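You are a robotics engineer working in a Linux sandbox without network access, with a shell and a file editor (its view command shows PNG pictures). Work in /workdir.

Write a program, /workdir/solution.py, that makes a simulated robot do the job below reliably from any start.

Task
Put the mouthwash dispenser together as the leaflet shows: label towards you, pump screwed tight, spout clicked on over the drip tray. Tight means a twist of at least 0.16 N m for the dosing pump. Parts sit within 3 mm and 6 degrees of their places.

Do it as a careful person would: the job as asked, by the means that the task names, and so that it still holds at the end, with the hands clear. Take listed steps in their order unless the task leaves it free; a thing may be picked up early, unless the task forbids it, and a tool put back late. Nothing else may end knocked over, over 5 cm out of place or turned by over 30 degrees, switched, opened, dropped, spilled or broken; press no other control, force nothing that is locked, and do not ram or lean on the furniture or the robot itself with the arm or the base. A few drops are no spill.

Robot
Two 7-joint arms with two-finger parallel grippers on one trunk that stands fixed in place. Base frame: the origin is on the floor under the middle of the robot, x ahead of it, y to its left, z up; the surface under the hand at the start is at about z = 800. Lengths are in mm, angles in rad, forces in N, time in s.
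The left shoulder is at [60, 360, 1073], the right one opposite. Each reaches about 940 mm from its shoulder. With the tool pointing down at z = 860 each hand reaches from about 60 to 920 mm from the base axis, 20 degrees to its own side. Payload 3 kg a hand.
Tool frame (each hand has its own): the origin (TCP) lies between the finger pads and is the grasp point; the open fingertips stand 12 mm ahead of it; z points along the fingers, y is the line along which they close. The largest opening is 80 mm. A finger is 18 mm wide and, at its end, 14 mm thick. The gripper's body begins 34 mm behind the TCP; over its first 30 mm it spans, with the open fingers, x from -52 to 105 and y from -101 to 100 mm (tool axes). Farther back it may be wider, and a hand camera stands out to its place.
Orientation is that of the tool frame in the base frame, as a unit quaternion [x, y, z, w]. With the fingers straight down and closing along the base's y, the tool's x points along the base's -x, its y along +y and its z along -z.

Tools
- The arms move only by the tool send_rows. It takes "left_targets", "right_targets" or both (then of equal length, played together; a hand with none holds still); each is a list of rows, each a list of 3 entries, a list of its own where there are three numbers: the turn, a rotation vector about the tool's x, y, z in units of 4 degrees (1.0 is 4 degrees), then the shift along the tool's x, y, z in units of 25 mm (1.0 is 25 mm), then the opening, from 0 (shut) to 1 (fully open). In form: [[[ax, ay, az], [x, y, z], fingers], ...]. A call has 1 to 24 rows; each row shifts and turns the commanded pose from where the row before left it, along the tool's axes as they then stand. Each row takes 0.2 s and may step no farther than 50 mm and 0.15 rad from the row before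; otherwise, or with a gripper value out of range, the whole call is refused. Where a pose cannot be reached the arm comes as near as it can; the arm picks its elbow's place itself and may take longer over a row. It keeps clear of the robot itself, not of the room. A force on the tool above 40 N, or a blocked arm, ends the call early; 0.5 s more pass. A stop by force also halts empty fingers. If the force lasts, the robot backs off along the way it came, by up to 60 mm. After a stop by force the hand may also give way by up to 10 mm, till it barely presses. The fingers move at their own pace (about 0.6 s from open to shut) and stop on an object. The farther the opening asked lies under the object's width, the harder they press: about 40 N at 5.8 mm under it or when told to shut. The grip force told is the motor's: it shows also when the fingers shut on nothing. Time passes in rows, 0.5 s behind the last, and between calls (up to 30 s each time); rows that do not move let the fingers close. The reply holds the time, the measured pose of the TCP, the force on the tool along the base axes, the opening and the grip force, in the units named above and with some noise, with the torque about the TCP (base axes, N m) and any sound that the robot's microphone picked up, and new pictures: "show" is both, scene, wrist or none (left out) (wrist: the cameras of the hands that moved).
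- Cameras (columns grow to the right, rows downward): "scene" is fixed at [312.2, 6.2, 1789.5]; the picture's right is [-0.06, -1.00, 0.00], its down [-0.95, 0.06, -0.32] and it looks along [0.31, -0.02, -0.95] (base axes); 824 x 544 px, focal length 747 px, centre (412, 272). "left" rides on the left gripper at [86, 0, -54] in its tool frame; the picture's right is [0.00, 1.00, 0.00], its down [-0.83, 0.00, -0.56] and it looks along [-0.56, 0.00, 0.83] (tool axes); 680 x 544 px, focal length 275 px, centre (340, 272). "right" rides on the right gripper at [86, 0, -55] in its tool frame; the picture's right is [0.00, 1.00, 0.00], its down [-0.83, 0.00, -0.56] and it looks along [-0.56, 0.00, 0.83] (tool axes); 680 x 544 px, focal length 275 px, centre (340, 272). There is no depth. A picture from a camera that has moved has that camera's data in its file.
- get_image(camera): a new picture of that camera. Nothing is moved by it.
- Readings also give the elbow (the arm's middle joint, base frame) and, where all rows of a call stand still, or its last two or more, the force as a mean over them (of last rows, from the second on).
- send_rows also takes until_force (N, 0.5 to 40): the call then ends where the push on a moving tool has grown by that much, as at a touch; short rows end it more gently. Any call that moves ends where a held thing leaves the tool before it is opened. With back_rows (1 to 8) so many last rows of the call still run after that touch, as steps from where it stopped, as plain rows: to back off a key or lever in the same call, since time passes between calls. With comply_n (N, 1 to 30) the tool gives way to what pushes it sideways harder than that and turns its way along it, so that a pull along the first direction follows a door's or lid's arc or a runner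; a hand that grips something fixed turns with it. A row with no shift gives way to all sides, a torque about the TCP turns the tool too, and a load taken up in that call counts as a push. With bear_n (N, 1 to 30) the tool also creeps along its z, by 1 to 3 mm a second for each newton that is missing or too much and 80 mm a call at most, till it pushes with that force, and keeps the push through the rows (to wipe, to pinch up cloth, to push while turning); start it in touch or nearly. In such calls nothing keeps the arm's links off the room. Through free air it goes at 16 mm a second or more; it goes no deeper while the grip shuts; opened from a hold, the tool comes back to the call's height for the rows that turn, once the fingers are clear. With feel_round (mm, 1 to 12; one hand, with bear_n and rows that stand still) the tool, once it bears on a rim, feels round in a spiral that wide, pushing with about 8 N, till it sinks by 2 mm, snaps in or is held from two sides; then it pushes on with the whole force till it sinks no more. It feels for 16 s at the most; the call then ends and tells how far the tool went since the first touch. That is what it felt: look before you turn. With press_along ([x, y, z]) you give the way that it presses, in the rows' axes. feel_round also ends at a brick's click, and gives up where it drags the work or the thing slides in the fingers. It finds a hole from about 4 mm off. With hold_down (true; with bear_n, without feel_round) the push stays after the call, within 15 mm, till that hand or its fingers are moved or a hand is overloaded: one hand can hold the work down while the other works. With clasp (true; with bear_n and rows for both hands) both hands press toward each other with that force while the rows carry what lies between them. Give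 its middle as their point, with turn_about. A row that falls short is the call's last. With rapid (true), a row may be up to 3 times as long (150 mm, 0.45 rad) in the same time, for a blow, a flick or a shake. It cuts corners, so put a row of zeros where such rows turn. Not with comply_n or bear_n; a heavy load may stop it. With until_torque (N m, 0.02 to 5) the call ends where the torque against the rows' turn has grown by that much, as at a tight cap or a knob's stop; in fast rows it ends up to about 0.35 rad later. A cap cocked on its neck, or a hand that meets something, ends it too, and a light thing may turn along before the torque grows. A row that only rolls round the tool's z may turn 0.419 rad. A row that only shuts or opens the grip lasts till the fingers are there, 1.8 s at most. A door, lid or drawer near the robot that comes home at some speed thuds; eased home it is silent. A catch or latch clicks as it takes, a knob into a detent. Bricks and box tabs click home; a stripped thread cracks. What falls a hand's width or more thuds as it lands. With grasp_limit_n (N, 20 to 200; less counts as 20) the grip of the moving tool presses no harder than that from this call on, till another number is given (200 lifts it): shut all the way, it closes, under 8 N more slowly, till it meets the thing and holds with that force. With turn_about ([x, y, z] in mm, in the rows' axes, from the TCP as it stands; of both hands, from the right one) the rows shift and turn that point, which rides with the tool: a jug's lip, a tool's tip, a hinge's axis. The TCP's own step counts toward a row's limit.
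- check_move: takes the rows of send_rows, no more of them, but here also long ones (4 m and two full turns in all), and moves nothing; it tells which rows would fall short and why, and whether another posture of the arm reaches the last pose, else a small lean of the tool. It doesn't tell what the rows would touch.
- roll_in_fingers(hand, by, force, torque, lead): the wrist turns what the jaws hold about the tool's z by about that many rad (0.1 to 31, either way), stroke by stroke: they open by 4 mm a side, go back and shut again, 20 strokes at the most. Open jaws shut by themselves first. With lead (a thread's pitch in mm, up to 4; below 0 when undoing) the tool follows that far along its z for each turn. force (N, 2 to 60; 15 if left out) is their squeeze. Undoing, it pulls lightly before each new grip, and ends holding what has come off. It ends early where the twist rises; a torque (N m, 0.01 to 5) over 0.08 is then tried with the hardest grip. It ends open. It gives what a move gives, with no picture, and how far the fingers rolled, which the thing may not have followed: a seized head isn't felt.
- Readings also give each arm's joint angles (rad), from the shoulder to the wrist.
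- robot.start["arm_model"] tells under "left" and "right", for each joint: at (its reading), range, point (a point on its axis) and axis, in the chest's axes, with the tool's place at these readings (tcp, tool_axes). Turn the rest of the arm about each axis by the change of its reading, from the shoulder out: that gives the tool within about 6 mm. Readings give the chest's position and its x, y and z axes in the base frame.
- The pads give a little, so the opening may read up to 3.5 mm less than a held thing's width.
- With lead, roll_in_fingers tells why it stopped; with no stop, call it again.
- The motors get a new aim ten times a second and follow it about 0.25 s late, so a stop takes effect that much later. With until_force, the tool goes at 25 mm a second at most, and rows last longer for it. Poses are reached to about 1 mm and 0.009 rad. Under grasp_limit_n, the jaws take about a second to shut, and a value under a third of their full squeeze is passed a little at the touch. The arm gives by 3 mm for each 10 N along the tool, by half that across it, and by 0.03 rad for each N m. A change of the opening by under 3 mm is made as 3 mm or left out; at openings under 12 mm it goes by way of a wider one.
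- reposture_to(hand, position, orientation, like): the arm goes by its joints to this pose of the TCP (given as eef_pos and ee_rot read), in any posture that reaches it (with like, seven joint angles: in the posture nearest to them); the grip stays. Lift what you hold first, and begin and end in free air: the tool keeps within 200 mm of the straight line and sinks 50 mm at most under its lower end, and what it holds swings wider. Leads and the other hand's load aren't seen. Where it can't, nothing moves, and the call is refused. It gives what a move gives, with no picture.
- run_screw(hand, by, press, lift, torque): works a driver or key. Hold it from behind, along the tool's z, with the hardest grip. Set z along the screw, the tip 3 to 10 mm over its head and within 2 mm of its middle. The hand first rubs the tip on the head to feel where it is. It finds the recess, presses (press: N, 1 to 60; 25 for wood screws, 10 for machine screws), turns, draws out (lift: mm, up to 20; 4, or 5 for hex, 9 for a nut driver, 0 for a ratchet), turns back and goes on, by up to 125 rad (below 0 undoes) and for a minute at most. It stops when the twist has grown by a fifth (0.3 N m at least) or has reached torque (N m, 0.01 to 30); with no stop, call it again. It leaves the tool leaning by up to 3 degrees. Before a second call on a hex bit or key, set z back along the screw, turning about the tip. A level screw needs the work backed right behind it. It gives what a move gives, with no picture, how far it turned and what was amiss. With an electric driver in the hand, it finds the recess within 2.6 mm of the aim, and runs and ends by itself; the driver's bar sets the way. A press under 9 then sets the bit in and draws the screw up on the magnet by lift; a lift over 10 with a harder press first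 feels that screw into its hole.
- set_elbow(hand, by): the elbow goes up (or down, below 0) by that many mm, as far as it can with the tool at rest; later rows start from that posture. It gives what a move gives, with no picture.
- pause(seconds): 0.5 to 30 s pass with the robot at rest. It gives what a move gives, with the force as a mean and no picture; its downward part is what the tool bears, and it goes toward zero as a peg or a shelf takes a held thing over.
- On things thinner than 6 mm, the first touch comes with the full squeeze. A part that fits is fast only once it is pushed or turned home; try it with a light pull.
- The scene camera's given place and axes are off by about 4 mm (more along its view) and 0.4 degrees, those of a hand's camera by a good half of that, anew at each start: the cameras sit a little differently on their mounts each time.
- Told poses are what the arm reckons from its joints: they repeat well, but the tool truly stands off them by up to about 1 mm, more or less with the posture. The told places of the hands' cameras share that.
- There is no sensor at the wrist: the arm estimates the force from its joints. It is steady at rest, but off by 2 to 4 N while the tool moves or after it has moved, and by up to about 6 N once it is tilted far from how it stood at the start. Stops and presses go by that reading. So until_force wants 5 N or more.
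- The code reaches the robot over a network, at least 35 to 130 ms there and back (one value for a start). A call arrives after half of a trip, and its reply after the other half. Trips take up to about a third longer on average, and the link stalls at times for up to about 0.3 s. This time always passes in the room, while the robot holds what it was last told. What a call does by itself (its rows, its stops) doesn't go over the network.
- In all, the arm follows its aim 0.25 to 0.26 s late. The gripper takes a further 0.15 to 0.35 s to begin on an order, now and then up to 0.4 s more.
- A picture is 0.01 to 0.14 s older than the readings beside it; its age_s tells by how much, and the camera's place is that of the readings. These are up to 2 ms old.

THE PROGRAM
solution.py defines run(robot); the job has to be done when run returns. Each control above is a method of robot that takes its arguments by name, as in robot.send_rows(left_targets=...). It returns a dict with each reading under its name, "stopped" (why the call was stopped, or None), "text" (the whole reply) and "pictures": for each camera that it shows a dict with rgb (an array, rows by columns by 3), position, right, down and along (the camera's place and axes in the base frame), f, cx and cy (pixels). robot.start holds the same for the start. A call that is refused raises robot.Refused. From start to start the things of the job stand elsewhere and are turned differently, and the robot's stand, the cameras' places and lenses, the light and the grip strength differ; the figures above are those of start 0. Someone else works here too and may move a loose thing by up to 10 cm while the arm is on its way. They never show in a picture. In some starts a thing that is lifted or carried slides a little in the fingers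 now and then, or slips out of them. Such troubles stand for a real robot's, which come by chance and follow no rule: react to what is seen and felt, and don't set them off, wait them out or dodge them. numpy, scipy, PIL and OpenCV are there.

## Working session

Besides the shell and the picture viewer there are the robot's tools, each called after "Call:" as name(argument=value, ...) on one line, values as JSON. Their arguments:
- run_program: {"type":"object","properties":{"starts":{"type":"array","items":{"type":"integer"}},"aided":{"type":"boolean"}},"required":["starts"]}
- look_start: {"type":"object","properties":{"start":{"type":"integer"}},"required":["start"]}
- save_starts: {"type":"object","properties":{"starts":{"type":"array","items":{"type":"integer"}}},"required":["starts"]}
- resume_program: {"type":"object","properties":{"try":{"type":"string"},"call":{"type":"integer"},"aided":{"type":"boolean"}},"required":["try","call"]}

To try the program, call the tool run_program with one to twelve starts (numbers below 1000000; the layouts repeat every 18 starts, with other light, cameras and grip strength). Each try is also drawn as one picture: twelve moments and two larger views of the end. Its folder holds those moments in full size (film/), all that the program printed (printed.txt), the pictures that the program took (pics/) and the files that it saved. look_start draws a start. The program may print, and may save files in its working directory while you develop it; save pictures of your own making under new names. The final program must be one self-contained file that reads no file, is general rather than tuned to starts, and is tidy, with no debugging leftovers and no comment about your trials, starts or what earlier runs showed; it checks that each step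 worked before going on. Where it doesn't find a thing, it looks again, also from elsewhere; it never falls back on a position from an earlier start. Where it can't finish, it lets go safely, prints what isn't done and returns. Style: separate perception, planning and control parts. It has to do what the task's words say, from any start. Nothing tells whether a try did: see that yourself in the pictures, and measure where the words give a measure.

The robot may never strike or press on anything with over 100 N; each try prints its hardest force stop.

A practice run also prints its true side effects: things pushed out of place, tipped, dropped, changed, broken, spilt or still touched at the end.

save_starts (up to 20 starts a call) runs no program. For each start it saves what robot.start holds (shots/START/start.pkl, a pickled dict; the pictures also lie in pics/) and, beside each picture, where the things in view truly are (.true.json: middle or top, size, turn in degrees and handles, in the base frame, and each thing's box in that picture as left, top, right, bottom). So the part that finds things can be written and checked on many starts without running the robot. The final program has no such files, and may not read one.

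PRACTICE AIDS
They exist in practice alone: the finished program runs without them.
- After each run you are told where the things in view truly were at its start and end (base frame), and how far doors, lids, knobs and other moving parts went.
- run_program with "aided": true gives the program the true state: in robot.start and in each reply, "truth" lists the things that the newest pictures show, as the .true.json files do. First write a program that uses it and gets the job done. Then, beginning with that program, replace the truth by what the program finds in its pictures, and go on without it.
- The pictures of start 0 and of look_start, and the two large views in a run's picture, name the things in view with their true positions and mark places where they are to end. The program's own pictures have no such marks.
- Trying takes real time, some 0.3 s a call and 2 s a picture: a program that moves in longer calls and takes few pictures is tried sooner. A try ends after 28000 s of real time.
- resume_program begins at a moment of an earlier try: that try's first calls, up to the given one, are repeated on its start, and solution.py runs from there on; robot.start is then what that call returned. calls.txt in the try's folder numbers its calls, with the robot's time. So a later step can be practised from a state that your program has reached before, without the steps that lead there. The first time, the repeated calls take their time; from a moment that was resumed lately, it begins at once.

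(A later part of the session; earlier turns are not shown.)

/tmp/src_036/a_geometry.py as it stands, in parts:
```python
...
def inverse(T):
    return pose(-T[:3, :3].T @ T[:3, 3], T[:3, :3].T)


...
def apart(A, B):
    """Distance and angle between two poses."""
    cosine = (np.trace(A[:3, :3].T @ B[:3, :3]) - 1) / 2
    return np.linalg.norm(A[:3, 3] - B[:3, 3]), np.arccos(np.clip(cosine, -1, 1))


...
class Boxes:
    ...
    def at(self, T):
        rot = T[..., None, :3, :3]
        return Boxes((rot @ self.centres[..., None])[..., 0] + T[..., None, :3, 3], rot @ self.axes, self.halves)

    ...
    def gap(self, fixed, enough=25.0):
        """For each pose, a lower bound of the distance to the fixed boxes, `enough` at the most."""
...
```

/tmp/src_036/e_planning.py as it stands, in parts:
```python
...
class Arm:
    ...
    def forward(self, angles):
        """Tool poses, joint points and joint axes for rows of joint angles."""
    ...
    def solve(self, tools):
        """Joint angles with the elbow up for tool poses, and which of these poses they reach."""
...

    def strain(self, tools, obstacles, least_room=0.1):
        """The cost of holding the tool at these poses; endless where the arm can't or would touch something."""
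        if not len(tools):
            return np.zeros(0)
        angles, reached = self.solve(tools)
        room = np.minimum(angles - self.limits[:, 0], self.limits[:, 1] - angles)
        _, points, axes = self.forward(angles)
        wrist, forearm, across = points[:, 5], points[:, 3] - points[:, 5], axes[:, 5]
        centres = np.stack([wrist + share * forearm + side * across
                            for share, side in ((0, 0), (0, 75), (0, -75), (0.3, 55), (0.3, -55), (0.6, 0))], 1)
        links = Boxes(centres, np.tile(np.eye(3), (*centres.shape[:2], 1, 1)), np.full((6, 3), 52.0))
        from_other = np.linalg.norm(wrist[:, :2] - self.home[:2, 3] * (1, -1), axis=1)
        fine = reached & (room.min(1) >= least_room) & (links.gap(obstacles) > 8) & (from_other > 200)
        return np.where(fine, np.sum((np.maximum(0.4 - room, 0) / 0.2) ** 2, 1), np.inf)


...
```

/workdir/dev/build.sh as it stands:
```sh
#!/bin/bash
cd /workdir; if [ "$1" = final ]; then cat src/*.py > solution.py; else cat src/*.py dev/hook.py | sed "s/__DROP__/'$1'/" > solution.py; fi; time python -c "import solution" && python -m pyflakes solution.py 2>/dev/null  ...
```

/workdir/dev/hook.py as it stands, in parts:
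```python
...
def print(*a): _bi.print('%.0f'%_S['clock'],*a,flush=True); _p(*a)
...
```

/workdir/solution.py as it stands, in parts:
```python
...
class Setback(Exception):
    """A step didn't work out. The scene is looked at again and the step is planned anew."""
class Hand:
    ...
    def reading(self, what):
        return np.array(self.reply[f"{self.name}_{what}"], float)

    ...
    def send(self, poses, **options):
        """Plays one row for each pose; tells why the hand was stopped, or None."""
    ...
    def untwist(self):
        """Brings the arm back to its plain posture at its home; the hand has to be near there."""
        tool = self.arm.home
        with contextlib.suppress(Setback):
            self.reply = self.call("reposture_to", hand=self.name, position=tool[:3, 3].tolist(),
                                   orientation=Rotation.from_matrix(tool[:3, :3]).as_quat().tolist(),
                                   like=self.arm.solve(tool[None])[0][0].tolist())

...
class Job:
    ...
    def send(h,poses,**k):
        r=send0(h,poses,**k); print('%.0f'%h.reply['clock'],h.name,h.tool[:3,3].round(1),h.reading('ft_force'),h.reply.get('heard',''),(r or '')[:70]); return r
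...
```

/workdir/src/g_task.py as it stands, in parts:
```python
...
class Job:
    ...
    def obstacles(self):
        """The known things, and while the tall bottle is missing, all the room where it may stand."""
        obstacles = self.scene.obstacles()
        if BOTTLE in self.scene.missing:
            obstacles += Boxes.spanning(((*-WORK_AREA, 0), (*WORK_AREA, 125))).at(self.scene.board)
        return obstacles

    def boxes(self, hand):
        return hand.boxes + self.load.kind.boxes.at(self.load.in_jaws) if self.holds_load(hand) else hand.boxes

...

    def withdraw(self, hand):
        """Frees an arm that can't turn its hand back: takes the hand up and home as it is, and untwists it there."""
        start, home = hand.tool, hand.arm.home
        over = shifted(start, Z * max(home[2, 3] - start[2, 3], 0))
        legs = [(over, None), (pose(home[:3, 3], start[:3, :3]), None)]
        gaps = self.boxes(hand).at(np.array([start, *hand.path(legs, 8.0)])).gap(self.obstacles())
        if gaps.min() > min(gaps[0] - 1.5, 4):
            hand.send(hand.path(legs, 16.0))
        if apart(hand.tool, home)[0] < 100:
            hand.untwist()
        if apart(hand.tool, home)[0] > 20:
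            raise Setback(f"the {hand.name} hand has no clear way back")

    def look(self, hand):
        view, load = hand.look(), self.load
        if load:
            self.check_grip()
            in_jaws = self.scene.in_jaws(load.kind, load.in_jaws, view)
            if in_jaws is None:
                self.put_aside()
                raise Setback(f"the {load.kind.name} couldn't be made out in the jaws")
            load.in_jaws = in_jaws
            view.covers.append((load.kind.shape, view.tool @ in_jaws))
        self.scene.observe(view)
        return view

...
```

```bash
cd /workdir && export OMP_NUM_THREADS=1 && tail -n +2279 solution.py > /tmp/resume_tail.py && python - <<'E'
import re
p='src/g_task.py'; s=open(p).read()
a=s.index('    def withdraw(self, hand):'); b=s.index('    def look(self, hand):')
s=s[:a]+'''    def withdraw(self, hand):
        """Frees an arm that can't turn its hand back: swings it home with the wrist stiff, and untwists it there."""
        path = hand.arm.swing_home(hand.tool, hand.reading("joint angles"))
        gaps = self.boxes(hand).at(path).gap(self.obstacles())
        if gaps.min() > min(gaps[0] - 1.5, 4):
            hand.send(path[1:])
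        if apart(hand.tool, path[-1])[0] < 100:
            hand.untwist()
        if apart(hand.tool, hand.arm.home)[0] > 20:
            raise Setback(f"the {hand.name} hand has no clear way back")

'''+s[b:]
open(p,'w').write(s)
p='src/e_planning.py'; s=open(p).read()
s=s.replace('''    def strain(self, tools, obstacles, least_room=0.1):''','''    def swing_home(self, tool, angles):
        """Tool poses from this one on, as shoulder and elbow go to their home angles and the wrist stays as it is."""
        goal = np.r_[self.solve(self.home[None])[0][0, :4], angles[4:]]
        tools = self.forward(np.linspace(angles, goal, int(np.abs(goal - angles).sum() / 0.05) + 2))[0]
        return tool @ inverse(tools[0]) @ tools

    def strain(self, tools, obstacles, least_room=0.1):''')
open(p,'w').write(s)
E
cat src/*.py /tmp/resume_tail.py > solution.py && python -c "import solution" && grep -n "def at" -A12 src/a_geometry.py; grep -n "def gap" -A22 src/a_geometry.py
```

```text
219:    def at(self, T):
220-        rot = T[..., None, :3, :3]
221-        return Boxes((rot @ self.centres[..., None])[..., 0] + T[..., None, :3, 3], rot @ self.axes, self.halves)
222-
223-    def tops(self, places):
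224-        """The height of the highest box over each place (x, y)."""
225-        local = np.einsum("...nj,njk->...nk", np.dstack([places, np.zeros(places.shape[:2])])[..., None, :]
226-                          - self.centres, self.axes)
227-        faces = [(sign * self.halves - local) / (self.axes[:, 2] + 1e-9) for sign in (1, -1)]
228-        enter, leave = np.minimum(*faces).max(-1), np.maximum(*faces).min(-1)
229-        return np.where(leave > enter, leave, 0).max(-1)
230-
231-    def gap(self, fixed, enough=25.0):
231:    def gap(self, fixed, enough=25.0):
232-        """For each pose, a lower bound of the distance to the fixed boxes, `enough` at the most."""
233-        centres = self.centres.reshape(-1, len(self.halves), 3)
234-        axes = self.axes.reshape(-1, len(self.halves), 3, 3)
235-        extent = (np.abs(axes) @ self.halves[..., None])[..., 0]
236-        fixed_extent = (np.abs(fixed.axes) @ fixed.halves[..., None])[..., 0]
237-        between = np.abs(centres[:, :, None] - fixed.centres) - extent[:, :, None] - fixed_extent
238-        n, i, j = np.nonzero(between.max(-1) < enough)
239-        own, other = axes[n, i].transpose(0, 2, 1), fixed.axes[j].transpose(0, 2, 1)
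240-        crossed = unit(np.cross(own[:, :, None], other[:, None]).reshape(-1, 9, 3))
241-        ways = np.concatenate([own, other, crossed], 1)
242-        split = (np.abs(ways @ (fixed.centres[j] - centres[n, i])[..., None])
243-                 - np.abs(ways @ axes[n, i]) @ self.halves[i, :, None]
244-                 - np.abs(ways @ fixed.axes[j]) @ fixed.halves[j, :, None])
245-        gaps = np.full(len(centres), enough)
246-        np.minimum.at(gaps, n, split.max(axis=(1, 2), initial=-np.inf))
247-        return gaps
```

Call:
resume_program(try="036_start140", call=377)

```text
start 140: the program ran to its end; ended at 867 s after 7 calls; force stops 0; side effects: none; picture: runs/044_start140/film.png
truly, at the start (base frame, mm): drip tray middle [761.0, 176.0, 820.0], turned -123.0 degrees; drip grate middle [793.0, 16.0, 820.0], turned 175.0 degrees; square mouthwash bottle middle [662.0, 260.0, 865.0], turned 59.0 degrees; dosing pump middle [803.0, -306.0, 819.0], turned -136.0 degrees; pump spout middle [806.0, -57.0, 818.0], turned 14.0 degrees; dispenser stand middle [700.0, -10.0, 830.0], turned -90.0 degrees; grey work board middle [740.0, -10.0, 857.0], turned -90.0 degrees
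truly, at the end (base frame, mm): drip tray middle [700.0, -45.0, 834.0], turned 90.0 degrees; drip grate middle [701.0, -45.0, 849.0], turned -90.0 degrees; square mouthwash bottle middle [700.0, 26.0, 879.0], turned -90.0 degrees; dosing pump middle [700.0, 26.0, 896.0], turned -179.0 degrees; pump spout middle [525.0, -188.0, 809.0], turned -86.0 degrees
[-0.508  0.651  0.691  1.784 -2.525 -0.562  2.066]
862 right [ 381.1 -288.7 1122. ] [-0.1  1.4 -0.2]  
None
[ 389.8 -395.7 1100.3] [-0.103 -0.714 -0.003  2.646 -0.003  1.21  -0.63 ] None
```

```bash
cd /workdir && export OMP_NUM_THREADS=1 && dev/build.sh final && awk 'length>120{print FILENAME": "FNR}' solution.py; grep -n "open(\|pickle\|np.load\|imwrite\|truth\|print(" solution.py; md5sum solution.py; wc -l solution.py; cp solution.py /tmp/solution_final_045.py; rm -rf /tmp/src_045; cp -r src /tmp/src_045; python - <<'E'
import ast,re
s=open('/workdir/solution.py').read()
t=ast.parse(s)
names=set()
for n in ast.walk(t):
    if isinstance(n,(ast.FunctionDef,ast.ClassDef)): names.add(n.name)
for n in t.body:
    if isinstance(n,ast.Assign):
        for m in ast.walk(n.targets[0]):
            if isinstance(m,ast.Name): names.add(m.id)
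print([n for n in names if len(re.findall(r'\b'+n+r'\b',s))<2])
E
```

```text
727:def footprint(kind, cell):
884:        response, yaws = likeness(flat, blob_filter(footprint(BOARD, 5.0), 2), np.arange(-60, 61, 4) * DEG)
912:        image, yaws = footprint(kind, cell), np.arange(0, 360 / max(kind.symmetry, 1), 8) * DEG
2245:            print(f"Setback: {setback}.")
2281:    print("Not done: " + "; ".join(undone) + "." if undone else "The dispenser is put together.")
3953c7b8c0d997576f470a1dbb8a5ae9  solution.py
2281 solution.py
['__add__', 'run']
real	0m0.801s
user	0m0.679s
sys	0m0.099s
```

Call:
run_program(starts=[144,145,146,147,148,149,150,151,152,153,154,155])

```text
start 144: the program ran to its end; ended at 645 s after 337 calls; force stops 0; side effects: none; picture: runs/045_start144/film.png
truly, at the start (base frame, mm): drip tray middle [736.0, 72.0, 820.0], turned 88.0 degrees; drip grate middle [592.0, -91.0, 825.0], turned 58.0 degrees; square mouthwash bottle middle [633.0, 174.0, 865.0], turned -119.0 degrees; dosing pump middle [752.0, -249.0, 819.0], turned -96.0 degrees; pump spout middle [726.0, 211.0, 818.0], turned 50.0 degrees; cleaning check card middle [630.0, -440.0, 800.0], turned -88.0 degrees; check stamp middle [800.0, -360.0, 834.0], turned -90.0 degrees; new toilet roll middle [910.0, -270.0, 857.0], turned 0.0 degrees; dispenser stand middle [600.0, 40.0, 830.0], turned -90.0 degrees; grey work board middle [640.0, 40.0, 857.0], turned -90.0 degrees
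truly, at the end (base frame, mm): drip tray middle [600.0, 4.0, 834.0], turned 0.0 degrees; drip grate middle [600.0, 5.0, 849.0], turned -90.0 degrees; square mouthwash bottle middle [601.0, 76.0, 879.0], turned -90.0 degrees; dosing pump middle [601.0, 76.0, 896.0], turned 151.0 degrees; pump spout middle [600.0, 49.0, 959.0], turned -91.0 degrees; cleaning check card middle [630.0, -440.0, 800.0], turned -88.0 degrees; mug middle [700.0, 570.0, 847.0], turned 0.0 degrees
truly, parts that move: glass cleaner spray trigger turns from 0 (shut) to 20 (open) degrees: -0 at the start, -0 to -0 on the way, -0 at the end; ink pad lid turns from 0 (shut) to 180 (open) degrees: 180 at the start, 180 to 180 on the way, 180 at the end
Setback: the right hand was stopped: stopped in row 4 (right hand): the held thing left the tool; the commanded pose is now the measured one.
Setback: the pump slipped out of the jaws.
Setback: the pump couldn't be made out in the jaws.
Setback: the spout didn't go in.
The dispenser is put together.

start 145: the program ran to its end; ended at 704 s after 361 calls; force stops 0; side effects: none; picture: runs/045_start145/film.png
truly, at the start (base frame, mm): drip tray middle [667.0, 124.0, 820.0], turned -80.0 degrees; drip grate middle [740.0, -255.0, 820.0], turned 80.0 degrees; square mouthwash bottle middle [557.0, 12.0, 865.0], turned 168.0 degrees; dosing pump middle [523.0, -307.0, 817.0], turned -110.0 degrees; pump spout middle [710.0, -44.0, 818.0], turned -157.0 degrees; dispenser stand middle [600.0, -110.0, 830.0], turned -90.0 degrees; glass cleaner spray trigger middle [863.0, 365.0, 1025.0], turned to -0.0 degrees (shut 0.0, open 20.0); grey work board middle [640.0, -110.0, 857.0], turned -90.0 degrees; mug middle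 [700.0, 420.0, 847.0], turned 0.0 degrees; measuring jug middle [870.0, 220.0, 872.0], turned 140.0 degrees; bathroom cleaner spray trigger middle [823.0, 485.0, 1025.0], turned to -0.0 degrees (shut 0.0, open 20.0); dispenser leaflet middle [883.0, -110.0, 933.0], turned -90.0 degrees; glass cleaner spray middle [900.0, 365.0, 935.0], turned 0.0 degrees; check stamp middle [800.0, -510.0, 834.0], turned -90.0 degrees; new toilet roll middle [910.0, -420.0, 857.0], turned 0.0 degrees; cleaning check card middle [630.0, -590.0, 800.0], turned -88.0 degrees
truly, at the end (base frame, mm): drip tray middle [600.0, -145.0, 834.0], turned 180.0 degrees; drip grate middle [600.0, -145.0, 849.0], turned -90.0 degrees; square mouthwash bottle middle [600.0, -74.0, 879.0], turned -91.0 degrees; dosing pump middle [600.0, -74.0, 896.0], turned -15.0 degrees; pump spout middle [599.0, -101.0, 959.0], turned -91.0 degrees; mug middle [700.0, 420.0, 847.0], turned 0.0 degrees; cleaning check card middle [630.0, -590.0, 800.0], turned -88.0 degrees
truly, parts that move: glass cleaner spray trigger turns from 0 (shut) to 20 (open) degrees: -0 at the start, -0 to -0 on the way, -0 at the end; bathroom cleaner spray trigger turns from 0 (shut) to 20 (open) degrees: -0 at the start, -0 to -0 on the way, -0 at the end
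Setback: the left hand was stopped: stopped in row 5 (left hand): the held thing left the tool; the commanded pose is now the measured one.
Setback: the bottle slipped out of the jaws.
Setback: the left hand was stopped: stopped in row 5 (left hand): the held thing left the tool; the commanded pose is now the measured one.
Setback: the bottle slipped out of the jaws.
Setback: the left hand was stopped: stopped in row 11 (left hand): the held thing left the tool; the commanded pose is now the measured one.
Setback: the spout slipped out of the jaws.
The dispenser is put together.

start 146: the program ran to its end; ended at 691 s after 394 calls; force stops 0; side effects: none; picture: runs/045_start146/film.png
truly, at the start (base frame, mm): drip tray middle [779.0, 208.0, 820.0], turned -75.0 degrees; drip grate middle [755.0, 112.0, 820.0], turned 91.0 degrees; square mouthwash bottle middle [744.0, -152.0, 865.0], turned -91.0 degrees; dosing pump middle [787.0, -268.0, 822.0], turned -22.0 degrees; pump spout middle [841.0, -236.0, 818.0], turned -90.0 degrees; dispenser stand middle [700.0, -10.0, 830.0], turned -90.0 degrees; mug middle [800.0, 520.0, 847.0], turned 0.0 degrees; glass cleaner spray trigger middle [963.0, 465.0, 1025.0], turned to -0.0 degrees (shut 0.0, open 20.0); grey work board middle [740.0, -10.0, 857.0], turned -90.0 degrees; cleaning check card middle [730.0, -490.0, 800.0], turned -88.0 degrees; measuring jug middle [970.0, 320.0, 872.0], turned 140.0 degrees
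truly, at the end (base frame, mm): drip tray middle [700.0, -46.0, 834.0], turned 180.0 degrees; drip grate middle [700.0, -46.0, 849.0], turned -90.0 degrees; square mouthwash bottle middle [700.0, 26.0, 879.0], turned -90.0 degrees; dosing pump middle [700.0, 26.0, 896.0], turned -99.0 degrees; pump spout middle [700.0, -2.0, 959.0], turned -91.0 degrees
truly, parts that move: glass cleaner spray trigger turns from 0 (shut) to 20 (open) degrees: -0 at the start, -0 to -0 on the way, -0 at the end; ink pad lid turns from 0 (shut) to 180 (open) degrees: 180 at the start, 180 to 180 on the way, 180 at the end
Setback: the spout didn't go in.
Setback: the spout didn't go in.
The dispenser is put together.

start 147: the program ran to its end; ended at 605 s after 288 calls; force stops 0; side effects: none; picture: runs/045_start147/film.png
truly, at the start (base frame, mm): drip tray middle [594.0, 336.0, 818.0], turned -140.0 degrees; drip grate middle [618.0, 137.0, 820.0], turned 178.0 degrees; square mouthwash bottle middle [795.0, 184.0, 865.0], turned 49.0 degrees; dosing pump middle [620.0, -6.0, 822.0], turned -96.0 degrees; pump spout middle [797.0, 311.0, 818.0], turned 41.0 degrees; dispenser stand middle [700.0, 90.0, 830.0], turned -90.0 degrees; grey work board middle [740.0, 90.0, 857.0], turned -90.0 degrees; cleaning check card middle [730.0, -390.0, 800.0], turned -88.0 degrees; check stamp middle [900.0, -310.0, 834.0], turned -90.0 degrees
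truly, at the end (base frame, mm): drip tray middle [700.0, 54.0, 834.0], turned 90.0 degrees; drip grate middle [700.0, 54.0, 849.0], turned -90.0 degrees; square mouthwash bottle middle [700.0, 127.0, 879.0], turned -90.0 degrees; dosing pump middle [700.0, 127.0, 896.0], turned 120.0 degrees; pump spout middle [700.0, 99.0, 959.0], turned -90.0 degrees
truly, parts that move: glass cleaner spray trigger turns from 0 (shut) to 20 (open) degrees: -0 at the start, -0 to -0 on the way, -0 at the end; bathroom cleaner spray trigger turns from 0 (shut) to 20 (open) degrees: -0 at the start, -0 to -0 on the way, -0 at the end; left cupboard door turns from 0 (shut) to 108 (open) degrees: 0 at the start, 0 to 0 on the way, 0 at the end
Setback: the left hand was stopped: stopped in row 4 (left hand): the held thing left the tool; the commanded pose is now the measured one.
Setback: the spout slipped out of the jaws.
Setback: the spout couldn't be made out in the jaws.
The dispenser is put together.

start 148: the program ran to its end; ended at 417 s after 210 calls; force stops 0; side effects: none; picture: runs/045_start148/film.png
truly, at the start (base frame, mm): drip tray middle [693.0, 236.0, 819.0], turned 146.0 degrees; drip grate middle [673.0, -267.0, 825.0], turned 27.0 degrees; square mouthwash bottle middle [783.0, 47.0, 865.0], turned -95.0 degrees; dosing pump middle [620.0, -176.0, 822.0], turned -97.0 degrees; pump spout middle [666.0, 92.0, 818.0], turned 173.0 degrees; mug middle [800.0, 470.0, 847.0], turned 0.0 degrees; dispenser stand middle [700.0, -60.0, 830.0], turned -90.0 degrees; grey work board middle [740.0, -60.0, 857.0], turned -90.0 degrees; measuring jug middle [970.0, 270.0, 872.0], turned 140.0 degrees; cleaning check card middle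 [730.0, -540.0, 800.0], turned -88.0 degrees; glass cleaner spray middle [1000.0, 415.0, 935.0], turned 0.0 degrees; check stamp middle [900.0, -460.0, 834.0], turned -90.0 degrees
truly, at the end (base frame, mm): drip tray middle [700.0, -96.0, 834.0], turned 0.0 degrees; drip grate middle [700.0, -95.0, 849.0], turned -90.0 degrees; square mouthwash bottle middle [701.0, -25.0, 879.0], turned -90.0 degrees; dosing pump middle [701.0, -25.0, 896.0], turned -90.0 degrees; pump spout middle [701.0, -52.0, 959.0], turned -90.0 degrees
truly, parts that move: glass cleaner spray trigger turns from 0 (shut) to 20 (open) degrees: -0 at the start, -0 to -0 on the way, -0 at the end
The dispenser is put together.

start 149: the program ran to its end; ended at 632 s after 272 calls; force stops 0; side effects: none; picture: runs/045_start149/film.png
truly, at the start (base frame, mm): drip tray middle [571.0, 136.0, 820.0], turned 108.0 degrees; drip grate middle [681.0, 79.0, 820.0], turned 65.0 degrees; square mouthwash bottle middle [739.0, 165.0, 865.0], turned 75.0 degrees; dosing pump middle [671.0, -174.0, 822.0], turned 177.0 degrees; pump spout middle [561.0, -151.0, 812.0], turned -60.0 degrees; dispenser stand middle [650.0, -60.0, 830.0], turned -90.0 degrees; grey work board middle [690.0, -60.0, 857.0], turned -90.0 degrees; mug middle [750.0, 470.0, 847.0], turned 0.0 degrees; glass cleaner spray trigger middle [913.0, 415.0, 1025.0], turned to -0.0 degrees (shut 0.0, open 20.0); bathroom cleaner spray trigger middle [873.0, 535.0, 1025.0], turned to -0.0 degrees (shut 0.0, open 20.0); measuring jug middle [920.0, 270.0, 872.0], turned 140.0 degrees
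truly, at the end (base frame, mm): drip tray middle [650.0, -96.0, 834.0], turned -180.0 degrees; drip grate middle [651.0, -96.0, 849.0], turned -90.0 degrees; square mouthwash bottle middle [649.0, -25.0, 879.0], turned -90.0 degrees; dosing pump middle [587.0, -26.0, 822.0], turned -10.0 degrees; pump spout middle [561.0, -151.0, 812.0], turned -60.0 degrees; cleaning check card middle [680.0, -540.0, 800.0], turned -88.0 degrees; mug middle [750.0, 470.0, 847.0], turned 0.0 degrees
truly, parts that move: glass cleaner spray trigger turns from 0 (shut) to 20 (open) degrees: -0 at the start, -0 to -0 on the way, -0 at the end; bathroom cleaner spray trigger turns from 0 (shut) to 20 (open) degrees: -0 at the start, -0 to -0 on the way, -0 at the end
Setback: the grate is not where it was.
Setback: the right hand was stopped: stopped in row 10 (right hand): the held thing left the tool; the commanded pose is now the measured one.
Setback: the pump slipped out of the jaws.
Setback: no hand can get at the pump.
Setback: no hand can get at the pump.
Setback: no hand can get at the pump.
Setback: no hand can get at the pump.
Setback: no hand can get at the pump.
Not done: the pump is not in its place; the spout is not in its place; the pump is not tight; the spout is not clicked on.

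start 150: the program ran to its end; ended at 639 s after 311 calls; force stops 0; side effects: none; picture: runs/045_start150/film.png
truly, at the start (base frame, mm): drip tray middle [451.0, -46.0, 819.0], turned -91.0 degrees; drip grate middle [690.0, -206.0, 820.0], turned 77.0 degrees; square mouthwash bottle middle [658.0, 37.0, 865.0], turned -32.0 degrees; dosing pump middle [565.0, -316.0, 822.0], turned 174.0 degrees; pump spout middle [681.0, -306.0, 818.0], turned 127.0 degrees; dispenser stand middle [550.0, -60.0, 830.0], turned -90.0 degrees; cleaning check card middle [580.0, -540.0, 800.0], turned -88.0 degrees; grey work board middle [590.0, -60.0, 857.0], turned -90.0 degrees; check stamp middle [750.0, -460.0, 834.0], turned -90.0 degrees; glass cleaner spray trigger middle [813.0, 415.0, 1025.0], turned to -0.0 degrees (shut 0.0, open 20.0); measuring jug middle [820.0, 270.0, 872.0], turned 140.0 degrees; dispenser leaflet middle [833.0, -60.0, 933.0], turned -90.0 degrees
truly, at the end (base frame, mm): drip tray middle [551.0, -96.0, 834.0], turned -180.0 degrees; drip grate middle [550.0, -95.0, 849.0], turned -90.0 degrees; square mouthwash bottle middle [550.0, -24.0, 879.0], turned -89.0 degrees; dosing pump middle [550.0, -24.0, 896.0], turned 103.0 degrees; pump spout middle [550.0, -51.0, 959.0], turned -90.0 degrees; mug middle [650.0, 470.0, 847.0], turned 0.0 degrees; cleaning check card middle [580.0, -540.0, 800.0], turned -88.0 degrees
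truly, parts that move: glass cleaner spray trigger turns from 0 (shut) to 20 (open) degrees: -0 at the start, -0 to -0 on the way, -0 at the end; bathroom cleaner spray trigger turns from 0 (shut) to 20 (open) degrees: -0 at the start, -0 to -0 on the way, -0 at the end; ink pad lid turns from 0 (shut) to 180 (open) degrees: 180 at the start, 180 to 180 on the way, 180 at the end
Setback: the jaws missed the spout.
The dispenser is put together.

start 151: the program ran to its end; ended at 698 s after 335 calls; force stops 0; side effects: none; picture: runs/045_start151/film.png
truly, at the start (base frame, mm): drip tray middle [636.0, 155.0, 820.0], turned -176.0 degrees; drip grate middle [629.0, -224.0, 826.0], turned 69.0 degrees; square mouthwash bottle middle [841.0, 21.0, 865.0], turned 11.0 degrees; dosing pump middle [742.0, -269.0, 822.0], turned 93.0 degrees; pump spout middle [664.0, -314.0, 818.0], turned -168.0 degrees; dispenser stand middle [700.0, -60.0, 830.0], turned -90.0 degrees; grey work board middle [740.0, -60.0, 857.0], turned -90.0 degrees; cleaning check card middle [730.0, -540.0, 800.0], turned -88.0 degrees
truly, at the end (base frame, mm): drip tray middle [695.0, -93.0, 834.0], turned 179.0 degrees; drip grate middle [696.0, -94.0, 849.0], turned -91.0 degrees; square mouthwash bottle middle [697.0, -22.0, 879.0], turned -91.0 degrees; dosing pump middle [697.0, -22.0, 896.0], turned 149.0 degrees; pump spout middle [696.0, -50.0, 959.0], turned -91.0 degrees
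truly, parts that move: ink pad lid turns from 0 (shut) to 180 (open) degrees: 180 at the start, 180 to 180 on the way, 180 at the end
Setback: the tray is not where it was.
Setback: the tray didn't go in.
Setback: the right hand was stopped: stopped in row 10 (right hand): the held thing left the tool; the commanded pose is now the measured one.
Setback: the grate slipped out of the jaws.
The dispenser is put together.

start 152: the program ran to its end; ended at 501 s after 258 calls; force stops 0; side effects: none; picture: runs/045_start152/film.png
truly, at the start (base frame, mm): drip tray middle [647.0, 129.0, 820.0], turned -122.0 degrees; drip grate middle [698.0, -142.0, 825.0], turned 15.0 degrees; square mouthwash bottle middle [752.0, 120.0, 865.0], turned -72.0 degrees; dosing pump middle [623.0, -148.0, 822.0], turned 74.0 degrees; pump spout middle [829.0, 96.0, 818.0], turned 81.0 degrees; mug middle [800.0, 520.0, 847.0], turned 0.0 degrees; dispenser stand middle [700.0, -10.0, 830.0], turned -90.0 degrees; grey work board middle [740.0, -10.0, 857.0], turned -90.0 degrees; glass cleaner spray trigger middle [963.0, 465.0, 1025.0], turned to -0.0 degrees (shut 0.0, open 20.0)
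truly, at the end (base frame, mm): drip tray middle [700.0, -46.0, 834.0], turned -179.0 degrees; drip grate middle [700.0, -46.0, 849.0], turned -90.0 degrees; square mouthwash bottle middle [700.0, 26.0, 879.0], turned -89.0 degrees; dosing pump middle [700.0, 26.0, 896.0], turned -103.0 degrees; pump spout middle [700.0, -2.0, 959.0], turned -90.0 degrees
truly, parts that move: glass cleaner spray trigger turns from 0 (shut) to 20 (open) degrees: -0 at the start, -0 to -0 on the way, -0 at the end
Setback: the grate didn't go in.
Setback: the bottle slid in the jaws.
Setback: the right hand was stopped: stopped in row 4 (right hand): the held thing left the tool; the commanded pose is now the measured one.
Setback: the pump slipped out of the jaws.
The dispenser is put together.

start 153: the program ran to its end; ended at 509 s after 233 calls; force stops 0; side effects: none; picture: runs/045_start153/film.png
truly, at the start (base frame, mm): drip tray middle [551.0, 195.0, 819.0], turned -16.0 degrees; drip grate middle [636.0, -97.0, 825.0], turned 94.0 degrees; square mouthwash bottle middle [771.0, 81.0, 865.0], turned 3.0 degrees; dosing pump middle [688.0, -208.0, 822.0], turned -21.0 degrees; pump spout middle [701.0, 209.0, 818.0], turned -150.0 degrees; dispenser stand middle [650.0, 40.0, 830.0], turned -90.0 degrees; glass cleaner spray trigger middle [913.0, 515.0, 1025.0], turned to -0.0 degrees (shut 0.0, open 20.0); mug middle [750.0, 570.0, 847.0], turned 0.0 degrees; grey work board middle [690.0, 40.0, 857.0], turned -90.0 degrees; cleaning check card middle [680.0, -440.0, 800.0], turned -88.0 degrees; measuring jug middle [920.0, 370.0, 872.0], turned 140.0 degrees; check stamp middle [850.0, -360.0, 834.0], turned -90.0 degrees
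truly, at the end (base frame, mm): drip tray middle [650.0, 4.0, 834.0], turned 90.0 degrees; drip grate middle [649.0, 3.0, 849.0], turned -90.0 degrees; square mouthwash bottle middle [650.0, 77.0, 879.0], turned -90.0 degrees; dosing pump middle [650.0, 77.0, 896.0], turned -180.0 degrees; pump spout middle [650.0, 49.0, 959.0], turned -90.0 degrees; cleaning check card middle [680.0, -440.0, 800.0], turned -88.0 degrees
truly, parts that move: glass cleaner spray trigger turns from 0 (shut) to 20 (open) degrees: -0 at the start, -0 to -0 on the way, -0 at the end; ink pad lid turns from 0 (shut) to 180 (open) degrees: 180 at the start, 180 to 180 on the way, 180 at the end
The dispenser is put together.

start 154: the program ran to its end; ended at 428 s after 216 calls; force stops 0; side effects: none; picture: runs/045_start154/film.png
truly, at the start (base frame, mm): drip tray middle [797.0, 264.0, 820.0], turned 107.0 degrees; drip grate middle [599.0, 87.0, 819.0], turned 65.0 degrees; square mouthwash bottle middle [829.0, 163.0, 865.0], turned 125.0 degrees; dosing pump middle [680.0, -167.0, 826.0], turned 85.0 degrees; pump spout middle [772.0, -38.0, 818.0], turned 179.0 degrees; cleaning check card middle [730.0, -390.0, 800.0], turned -88.0 degrees; check stamp middle [900.0, -310.0, 834.0], turned -90.0 degrees; dispenser stand middle [700.0, 90.0, 830.0], turned -90.0 degrees; new toilet roll middle [1010.0, -220.0, 857.0], turned 0.0 degrees; grey work board middle [740.0, 90.0, 857.0], turned -90.0 degrees
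truly, at the end (base frame, mm): drip tray middle [700.0, 54.0, 834.0], turned 90.0 degrees; drip grate middle [699.0, 54.0, 849.0], turned -90.0 degrees; square mouthwash bottle middle [701.0, 127.0, 879.0], turned -90.0 degrees; dosing pump middle [701.0, 127.0, 896.0], turned -164.0 degrees; pump spout middle [701.0, 99.0, 959.0], turned -90.0 degrees
truly, parts that move: glass cleaner spray trigger turns from 0 (shut) to 20 (open) degrees: -0 at the start, -0 to -0 on the way, -0 at the end; left cupboard door turns from 0 (shut) to 108 (open) degrees: 0 at the start, 0 to 0 on the way, 0 at the end; ink pad lid turns from 0 (shut) to 180 (open) degrees: 180 at the start, 180 to 180 on the way, 180 at the end
The dispenser is put together.

start 155: the program ran to its end; ended at 561 s after 260 calls; force stops 0; side effects: none; picture: runs/045_start155/film.png
truly, at the start (base frame, mm): drip tray middle [580.0, 185.0, 819.0], turned 131.0 degrees; drip grate middle [779.0, -14.0, 820.0], turned 99.0 degrees; square mouthwash bottle middle [632.0, 17.0, 865.0], turned -151.0 degrees; dosing pump middle [801.0, -89.0, 826.0], turned -137.0 degrees; pump spout middle [675.0, -280.0, 818.0], turned 124.0 degrees; dispenser stand middle [650.0, -110.0, 830.0], turned -90.0 degrees; grey work board middle [690.0, -110.0, 857.0], turned -90.0 degrees; cleaning check card middle [680.0, -590.0, 800.0], turned -88.0 degrees; check stamp middle [850.0, -510.0, 834.0], turned -90.0 degrees; mug middle [750.0, 420.0, 847.0], turned 0.0 degrees
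truly, at the end (base frame, mm): drip tray middle [650.0, -145.0, 834.0], turned 90.0 degrees; drip grate middle [651.0, -145.0, 849.0], turned -90.0 degrees; square mouthwash bottle middle [650.0, -74.0, 879.0], turned -89.0 degrees; dosing pump middle [650.0, -74.0, 896.0], turned -180.0 degrees; pump spout middle [650.0, -102.0, 959.0], turned -90.0 degrees; mug middle [750.0, 420.0, 847.0], turned 0.0 degrees
truly, parts that move: glass cleaner spray trigger turns from 0 (shut) to 20 (open) degrees: -0 at the start, -0 to -0 on the way, -0 at the end; bathroom cleaner spray trigger turns from 0 (shut) to 20 (open) degrees: -0 at the start, -0 to -0 on the way, -0 at the end; ink pad lid turns from 0 (shut) to 180 (open) degrees: 180 at the start, 180 to 180 on the way, 180 at the end
The dispenser is put together.
```

View /workdir/runs/045_start149/film.png

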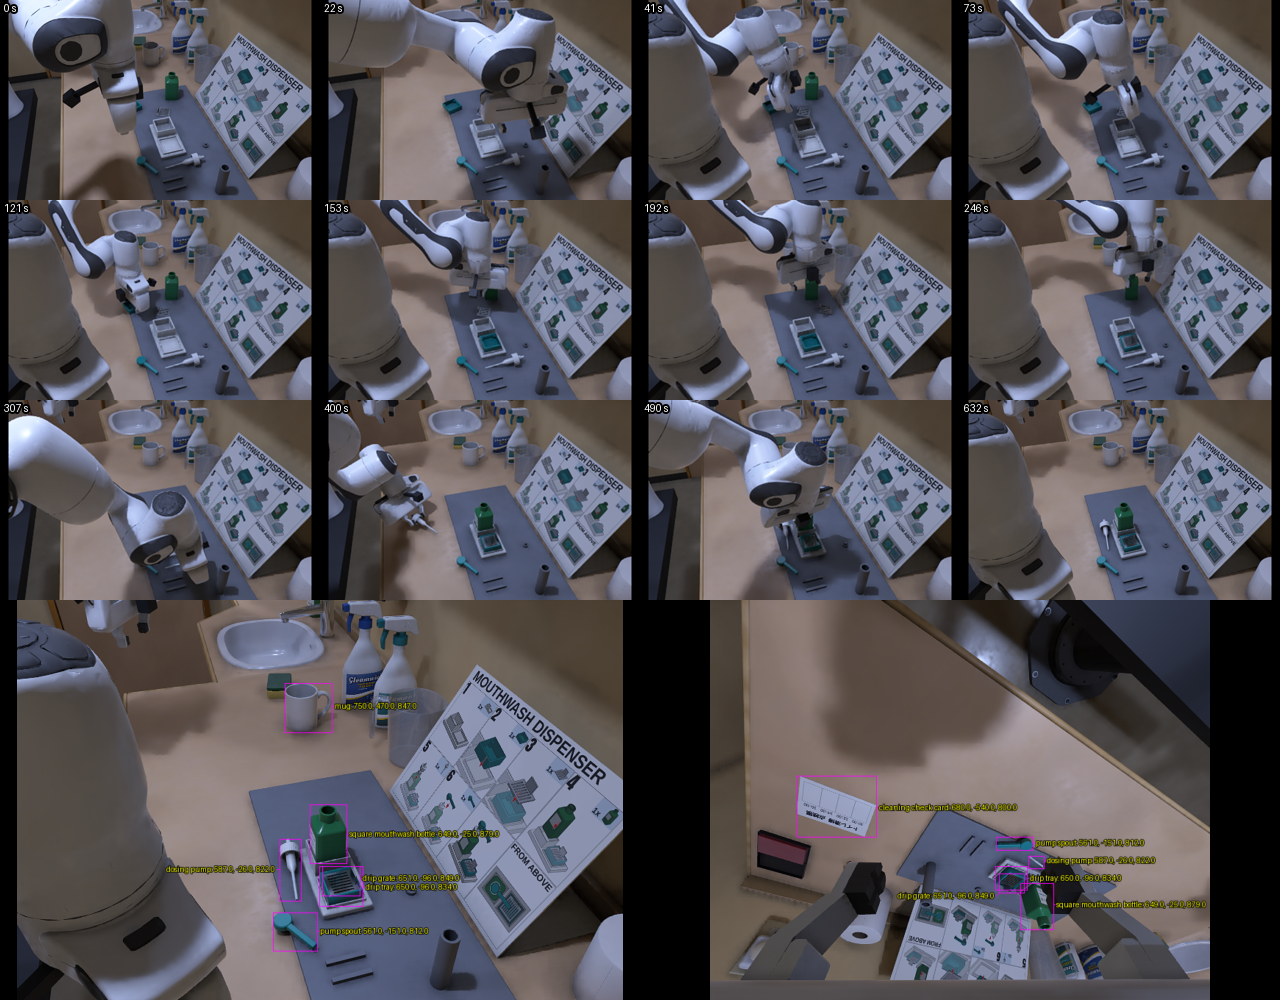

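```bash
cd /workdir; ls runs/045_start149 runs/045_start149/pics | head -120 | tr '\n' ' '; cat /tmp/m.py; ls dev; cat dev/hook.py | head -60
```

```text
runs/045_start149: calls.txt film film.png pics printed.txt solution.py  runs/045_start149/pics: 000_left.json 000_left.png 000_right.json 000_right.png 000_scene.json 000_scene.png 007_right.json 007_right.png 012_right.json 012_right.png 017_right.json 017_right.png 021_right.json 021_right.png 029_left.json 029_left.png 034_left.json 034_left.png 039_left.json 039_left.png 043_left.json 043_left.png 051_left.json 051_left.png 056_left.json 056_left.png 061_left.json 061_left.png 065_left.json 065_left.png 068_left.json 068_left.png 076_left.json 076_left.png 080_left.json 080_left.png 084_left.json 084_left.png 094_left.json 094_left.png 099_left.json 099_left.png 101_left.json 101_left.png 106_left.json 106_left.png 110_left.json 110_left.png 115_left.json 115_left.png 119_left.json 119_left.png 121_left.json 121_left.png 129_left.json 129_left.png 134_left.json 134_left.png 138_left.json 138_left.png 142_left.json 142_left.png 150_left.json 150_left.png 156_left.json 156_left.png 159_left.json 159_left.png 161_left.json 161_left.png 169_left.json 169_left.png 174_left.json 174_left.png 181_left.json 181_left.png 187_right.json 187_right.png 189_right.json 189_right.png 197_right.json 197_right.png 202_right.json 202_right.png 207_right.json 207_right.png 211_right.json 211_right.png 216_right.json 216_right.png 220_right.json 220_right.png 225_right.json 225_right.png 227_right.json 227_right.png 234_right.json 234_right.png 244_right.json 244_right.png 248_right.json 248_right.png 253_right.json 253_right.png 259_right.json 259_right.png 263_right.json 263_right.png 267_right.json 267_right.png 273_right.json import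 cv2,numpy as np,sys,json
run=sys.argv[1]; cols=int(sys.argv[2]); sc=float(sys.argv[3])
ims=[]
for n in sys.argv[4:]:
    im=cv2.imread(f'{run}/pics/{n}.png'); im=cv2.resize(im,None,fx=sc,fy=sc,interpolation=cv2.INTER_AREA)
    cv2.putText(im,n,(5,20),0,0.6,(0,0,255),2); ims.append(im)
    j=json.load(open(f'{run}/pics/{n}.json')); print(n,{k:(np.round(v,2).tolist() if k in('position','along') else v) for k,v in j.items() if k in('position','along','clock','time')})
while len(ims)%cols: ims.append(np.zeros_like(ims[0]))
cv2.imwrite('/workdir/v/a.png',np.vstack([np.hstack(ims[i:i+cols]) for i in range(0,len(ims),cols)]))
base0.py
build.sh
camoff.py
cases.pkl
col.pkl
colours.py
d.py
e1.py
e10.py
e11.py
e2.py
e3.py
e4.py
e5.py
e6.py
e7.py
e8.py
e9.py
ed.py
found.pkl
hook.py
layouts.pkl
layouts.py
lib.py
m_hand.py
m_parts.py
m_parts2.py
m_parts3.py
m_stand.py
meas.py
mkcases.py
mont.py
resume_hook.py
show.py
t_b.py
t_bm.py
t_cal.py
t_cases.py
t_col.py
t_conf.py
t_conf2.py
t_f.py
t_find.py
t_flip.py
t_flip2.py
t_gut.py
t_insp.py
t_map.py
t_mc.py
t_odd.py
t_pad.py
t_pad2.py
t_plan.py
t_s.py
t_show.py
t_stand.py
t_sw.py
t_tray.py
t_twin.py
t_why.py
t_why2.py
t_yaw.py
x_cal5.pkl
x_cal5b.pkl
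x_cal5c.pkl
x_stand.pkl


# ---- development hook ----
import pickle as _pk, time as _tm, functools as _ft, builtins as _bi
np.set_printoptions(precision=1,suppress=True,linewidth=200)
_TN={'tray':'drip tray','grate':'drip grate','bottle':'square mouthwash bottle','pump':'dosing pump','spout':'pump spout','stand':'dispenser stand'}
_S=dict(n=0,job=None,clock=0,log=[],drop=None,dropped=[],t0=_tm.time())
_DROP=__DROP__
def _p(*a):
    with open('trace.txt','a') as f: _bi.print('%5.0f'%_S['clock'],*a,file=f)
def print(*a): _bi.print('%.0f'%_S['clock'],*a,flush=True); _p(*a)
def _wrap(cls,name,after=None,before=None):
    f=getattr(cls,name)
    def g(self,*a,**k):
        if before: before(self,*a,**k)
        r=f(self,*a,**k)
        if after: after(self,r,*a,**k)
        return r
    setattr(cls,name,g)
_send0=Hand.send
def _send(h,poses,**k):
    job=_S['job']
    if job and job.holds_load(h) and job.load.kind.name in _DROP and job.load.kind not in _S['dropped'] and not k and len(poses)>1:
        if _S['drop'] is None: _S['drop']=int(_S['rng'].integers(4,32))
        if _S['drop']<len(poses):
            n=_S['drop']; rows=h.rows(poses[:n+3]); rows=rows+[[[0,0,0],[0,0,0],0]]*(n+3-len(rows))
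            for r in rows[n:]: r[2]=min(1,(h.width+14)/80)
            rows+=[[[0,0,0],[0,0,0],rows[-1][2]]]*2
            cut=max(0,len(rows)-24)
            for part in (rows[:cut],rows[cut:]):
                if part: h.reply=h.robot.send_rows(**{h.name+'_targets':part})
            _S['dropped'].append(job.load.kind); _S['drop']=None; h.emptied=True
            print('INJECTED drop of',job.load.kind.name,'at',h.tool[:3,3]); return 'injected'
        _S['drop']-=len(poses)
    return _send0(h,poses,**k)
Hand.send=_send
def _sent(h,r,*a,**k):
    _S['clock']=h.reply['clock']
    if r or 'heard' in h.reply: _p('   stop:',(r or '').split(': ')[-1][:45],h.reply.get('heard',''),h.tool[:3,3],'F',h.reading('ft_force'),'w',h.width)
_wrap(Hand,'send',_sent)
_wrap(Hand,'screw',lambda h,r,*a:_p('   screw',r,h.reply['stopped'],h.reply.get('fingers rolled'),h.tool[:3,3],h.reply.get('heard','')))
_wrap(Hand,'jaws',lambda h,r,o:o<80 and _p('   jaws %.0f -> %.1f'%(o,h.width)))
_call0=Hand.call
def _call(h,c,**k):
    r=_call0(h,c,**k)
    if c=='check_move' and 'fall short' in r['text']: _p('   not reachable',h.name,r['text'][:230].replace('\n',' '))
    return r
Hand.call=_call
def _tool(T): return '%s head %.0f lean %.0f'%(T[:3,3],heading(T)/DEG,np.arccos(min(1,-T[2,2]))/DEG)
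_observe0=Scene.observe
def _log(job,hand):
    sc=job.scene; v=hand.view(); _S['n']+=1; poses={k:T for k,T in sc.poses.items() if k is not BOARD}
    if job.load: poses[job.load.kind]=v.tool@job.load.in_jaws
    truth={t['name']:t for t in hand.reply.get('truth') or []}; out=[]
    im=np.ascontiguousarray((255*(v.rgb[...,::-1]/255.)**.7).astype(np.uint8))
    for k,T in poses.items():
        cov=[(j.shape,U) for j,U in poses.items() if j is not k and j not in sc.missing]+[(HOLDER,sc.board)]
        for q in v.edges(k.shape,T,cov).pixels: cv2.circle(im,(int(q[0]*16),int(q[1]*16)),8,(255,0,255) if k in sc.missing else (0,0,255),-1,cv2.LINE_AA,4)
        if np.linalg.norm(carry(T,k.shape.middle)-v.camera[:3,3])<220:
            a=agreement(k,T,[v],cov); t=truth.get(_TN[k.name])
```

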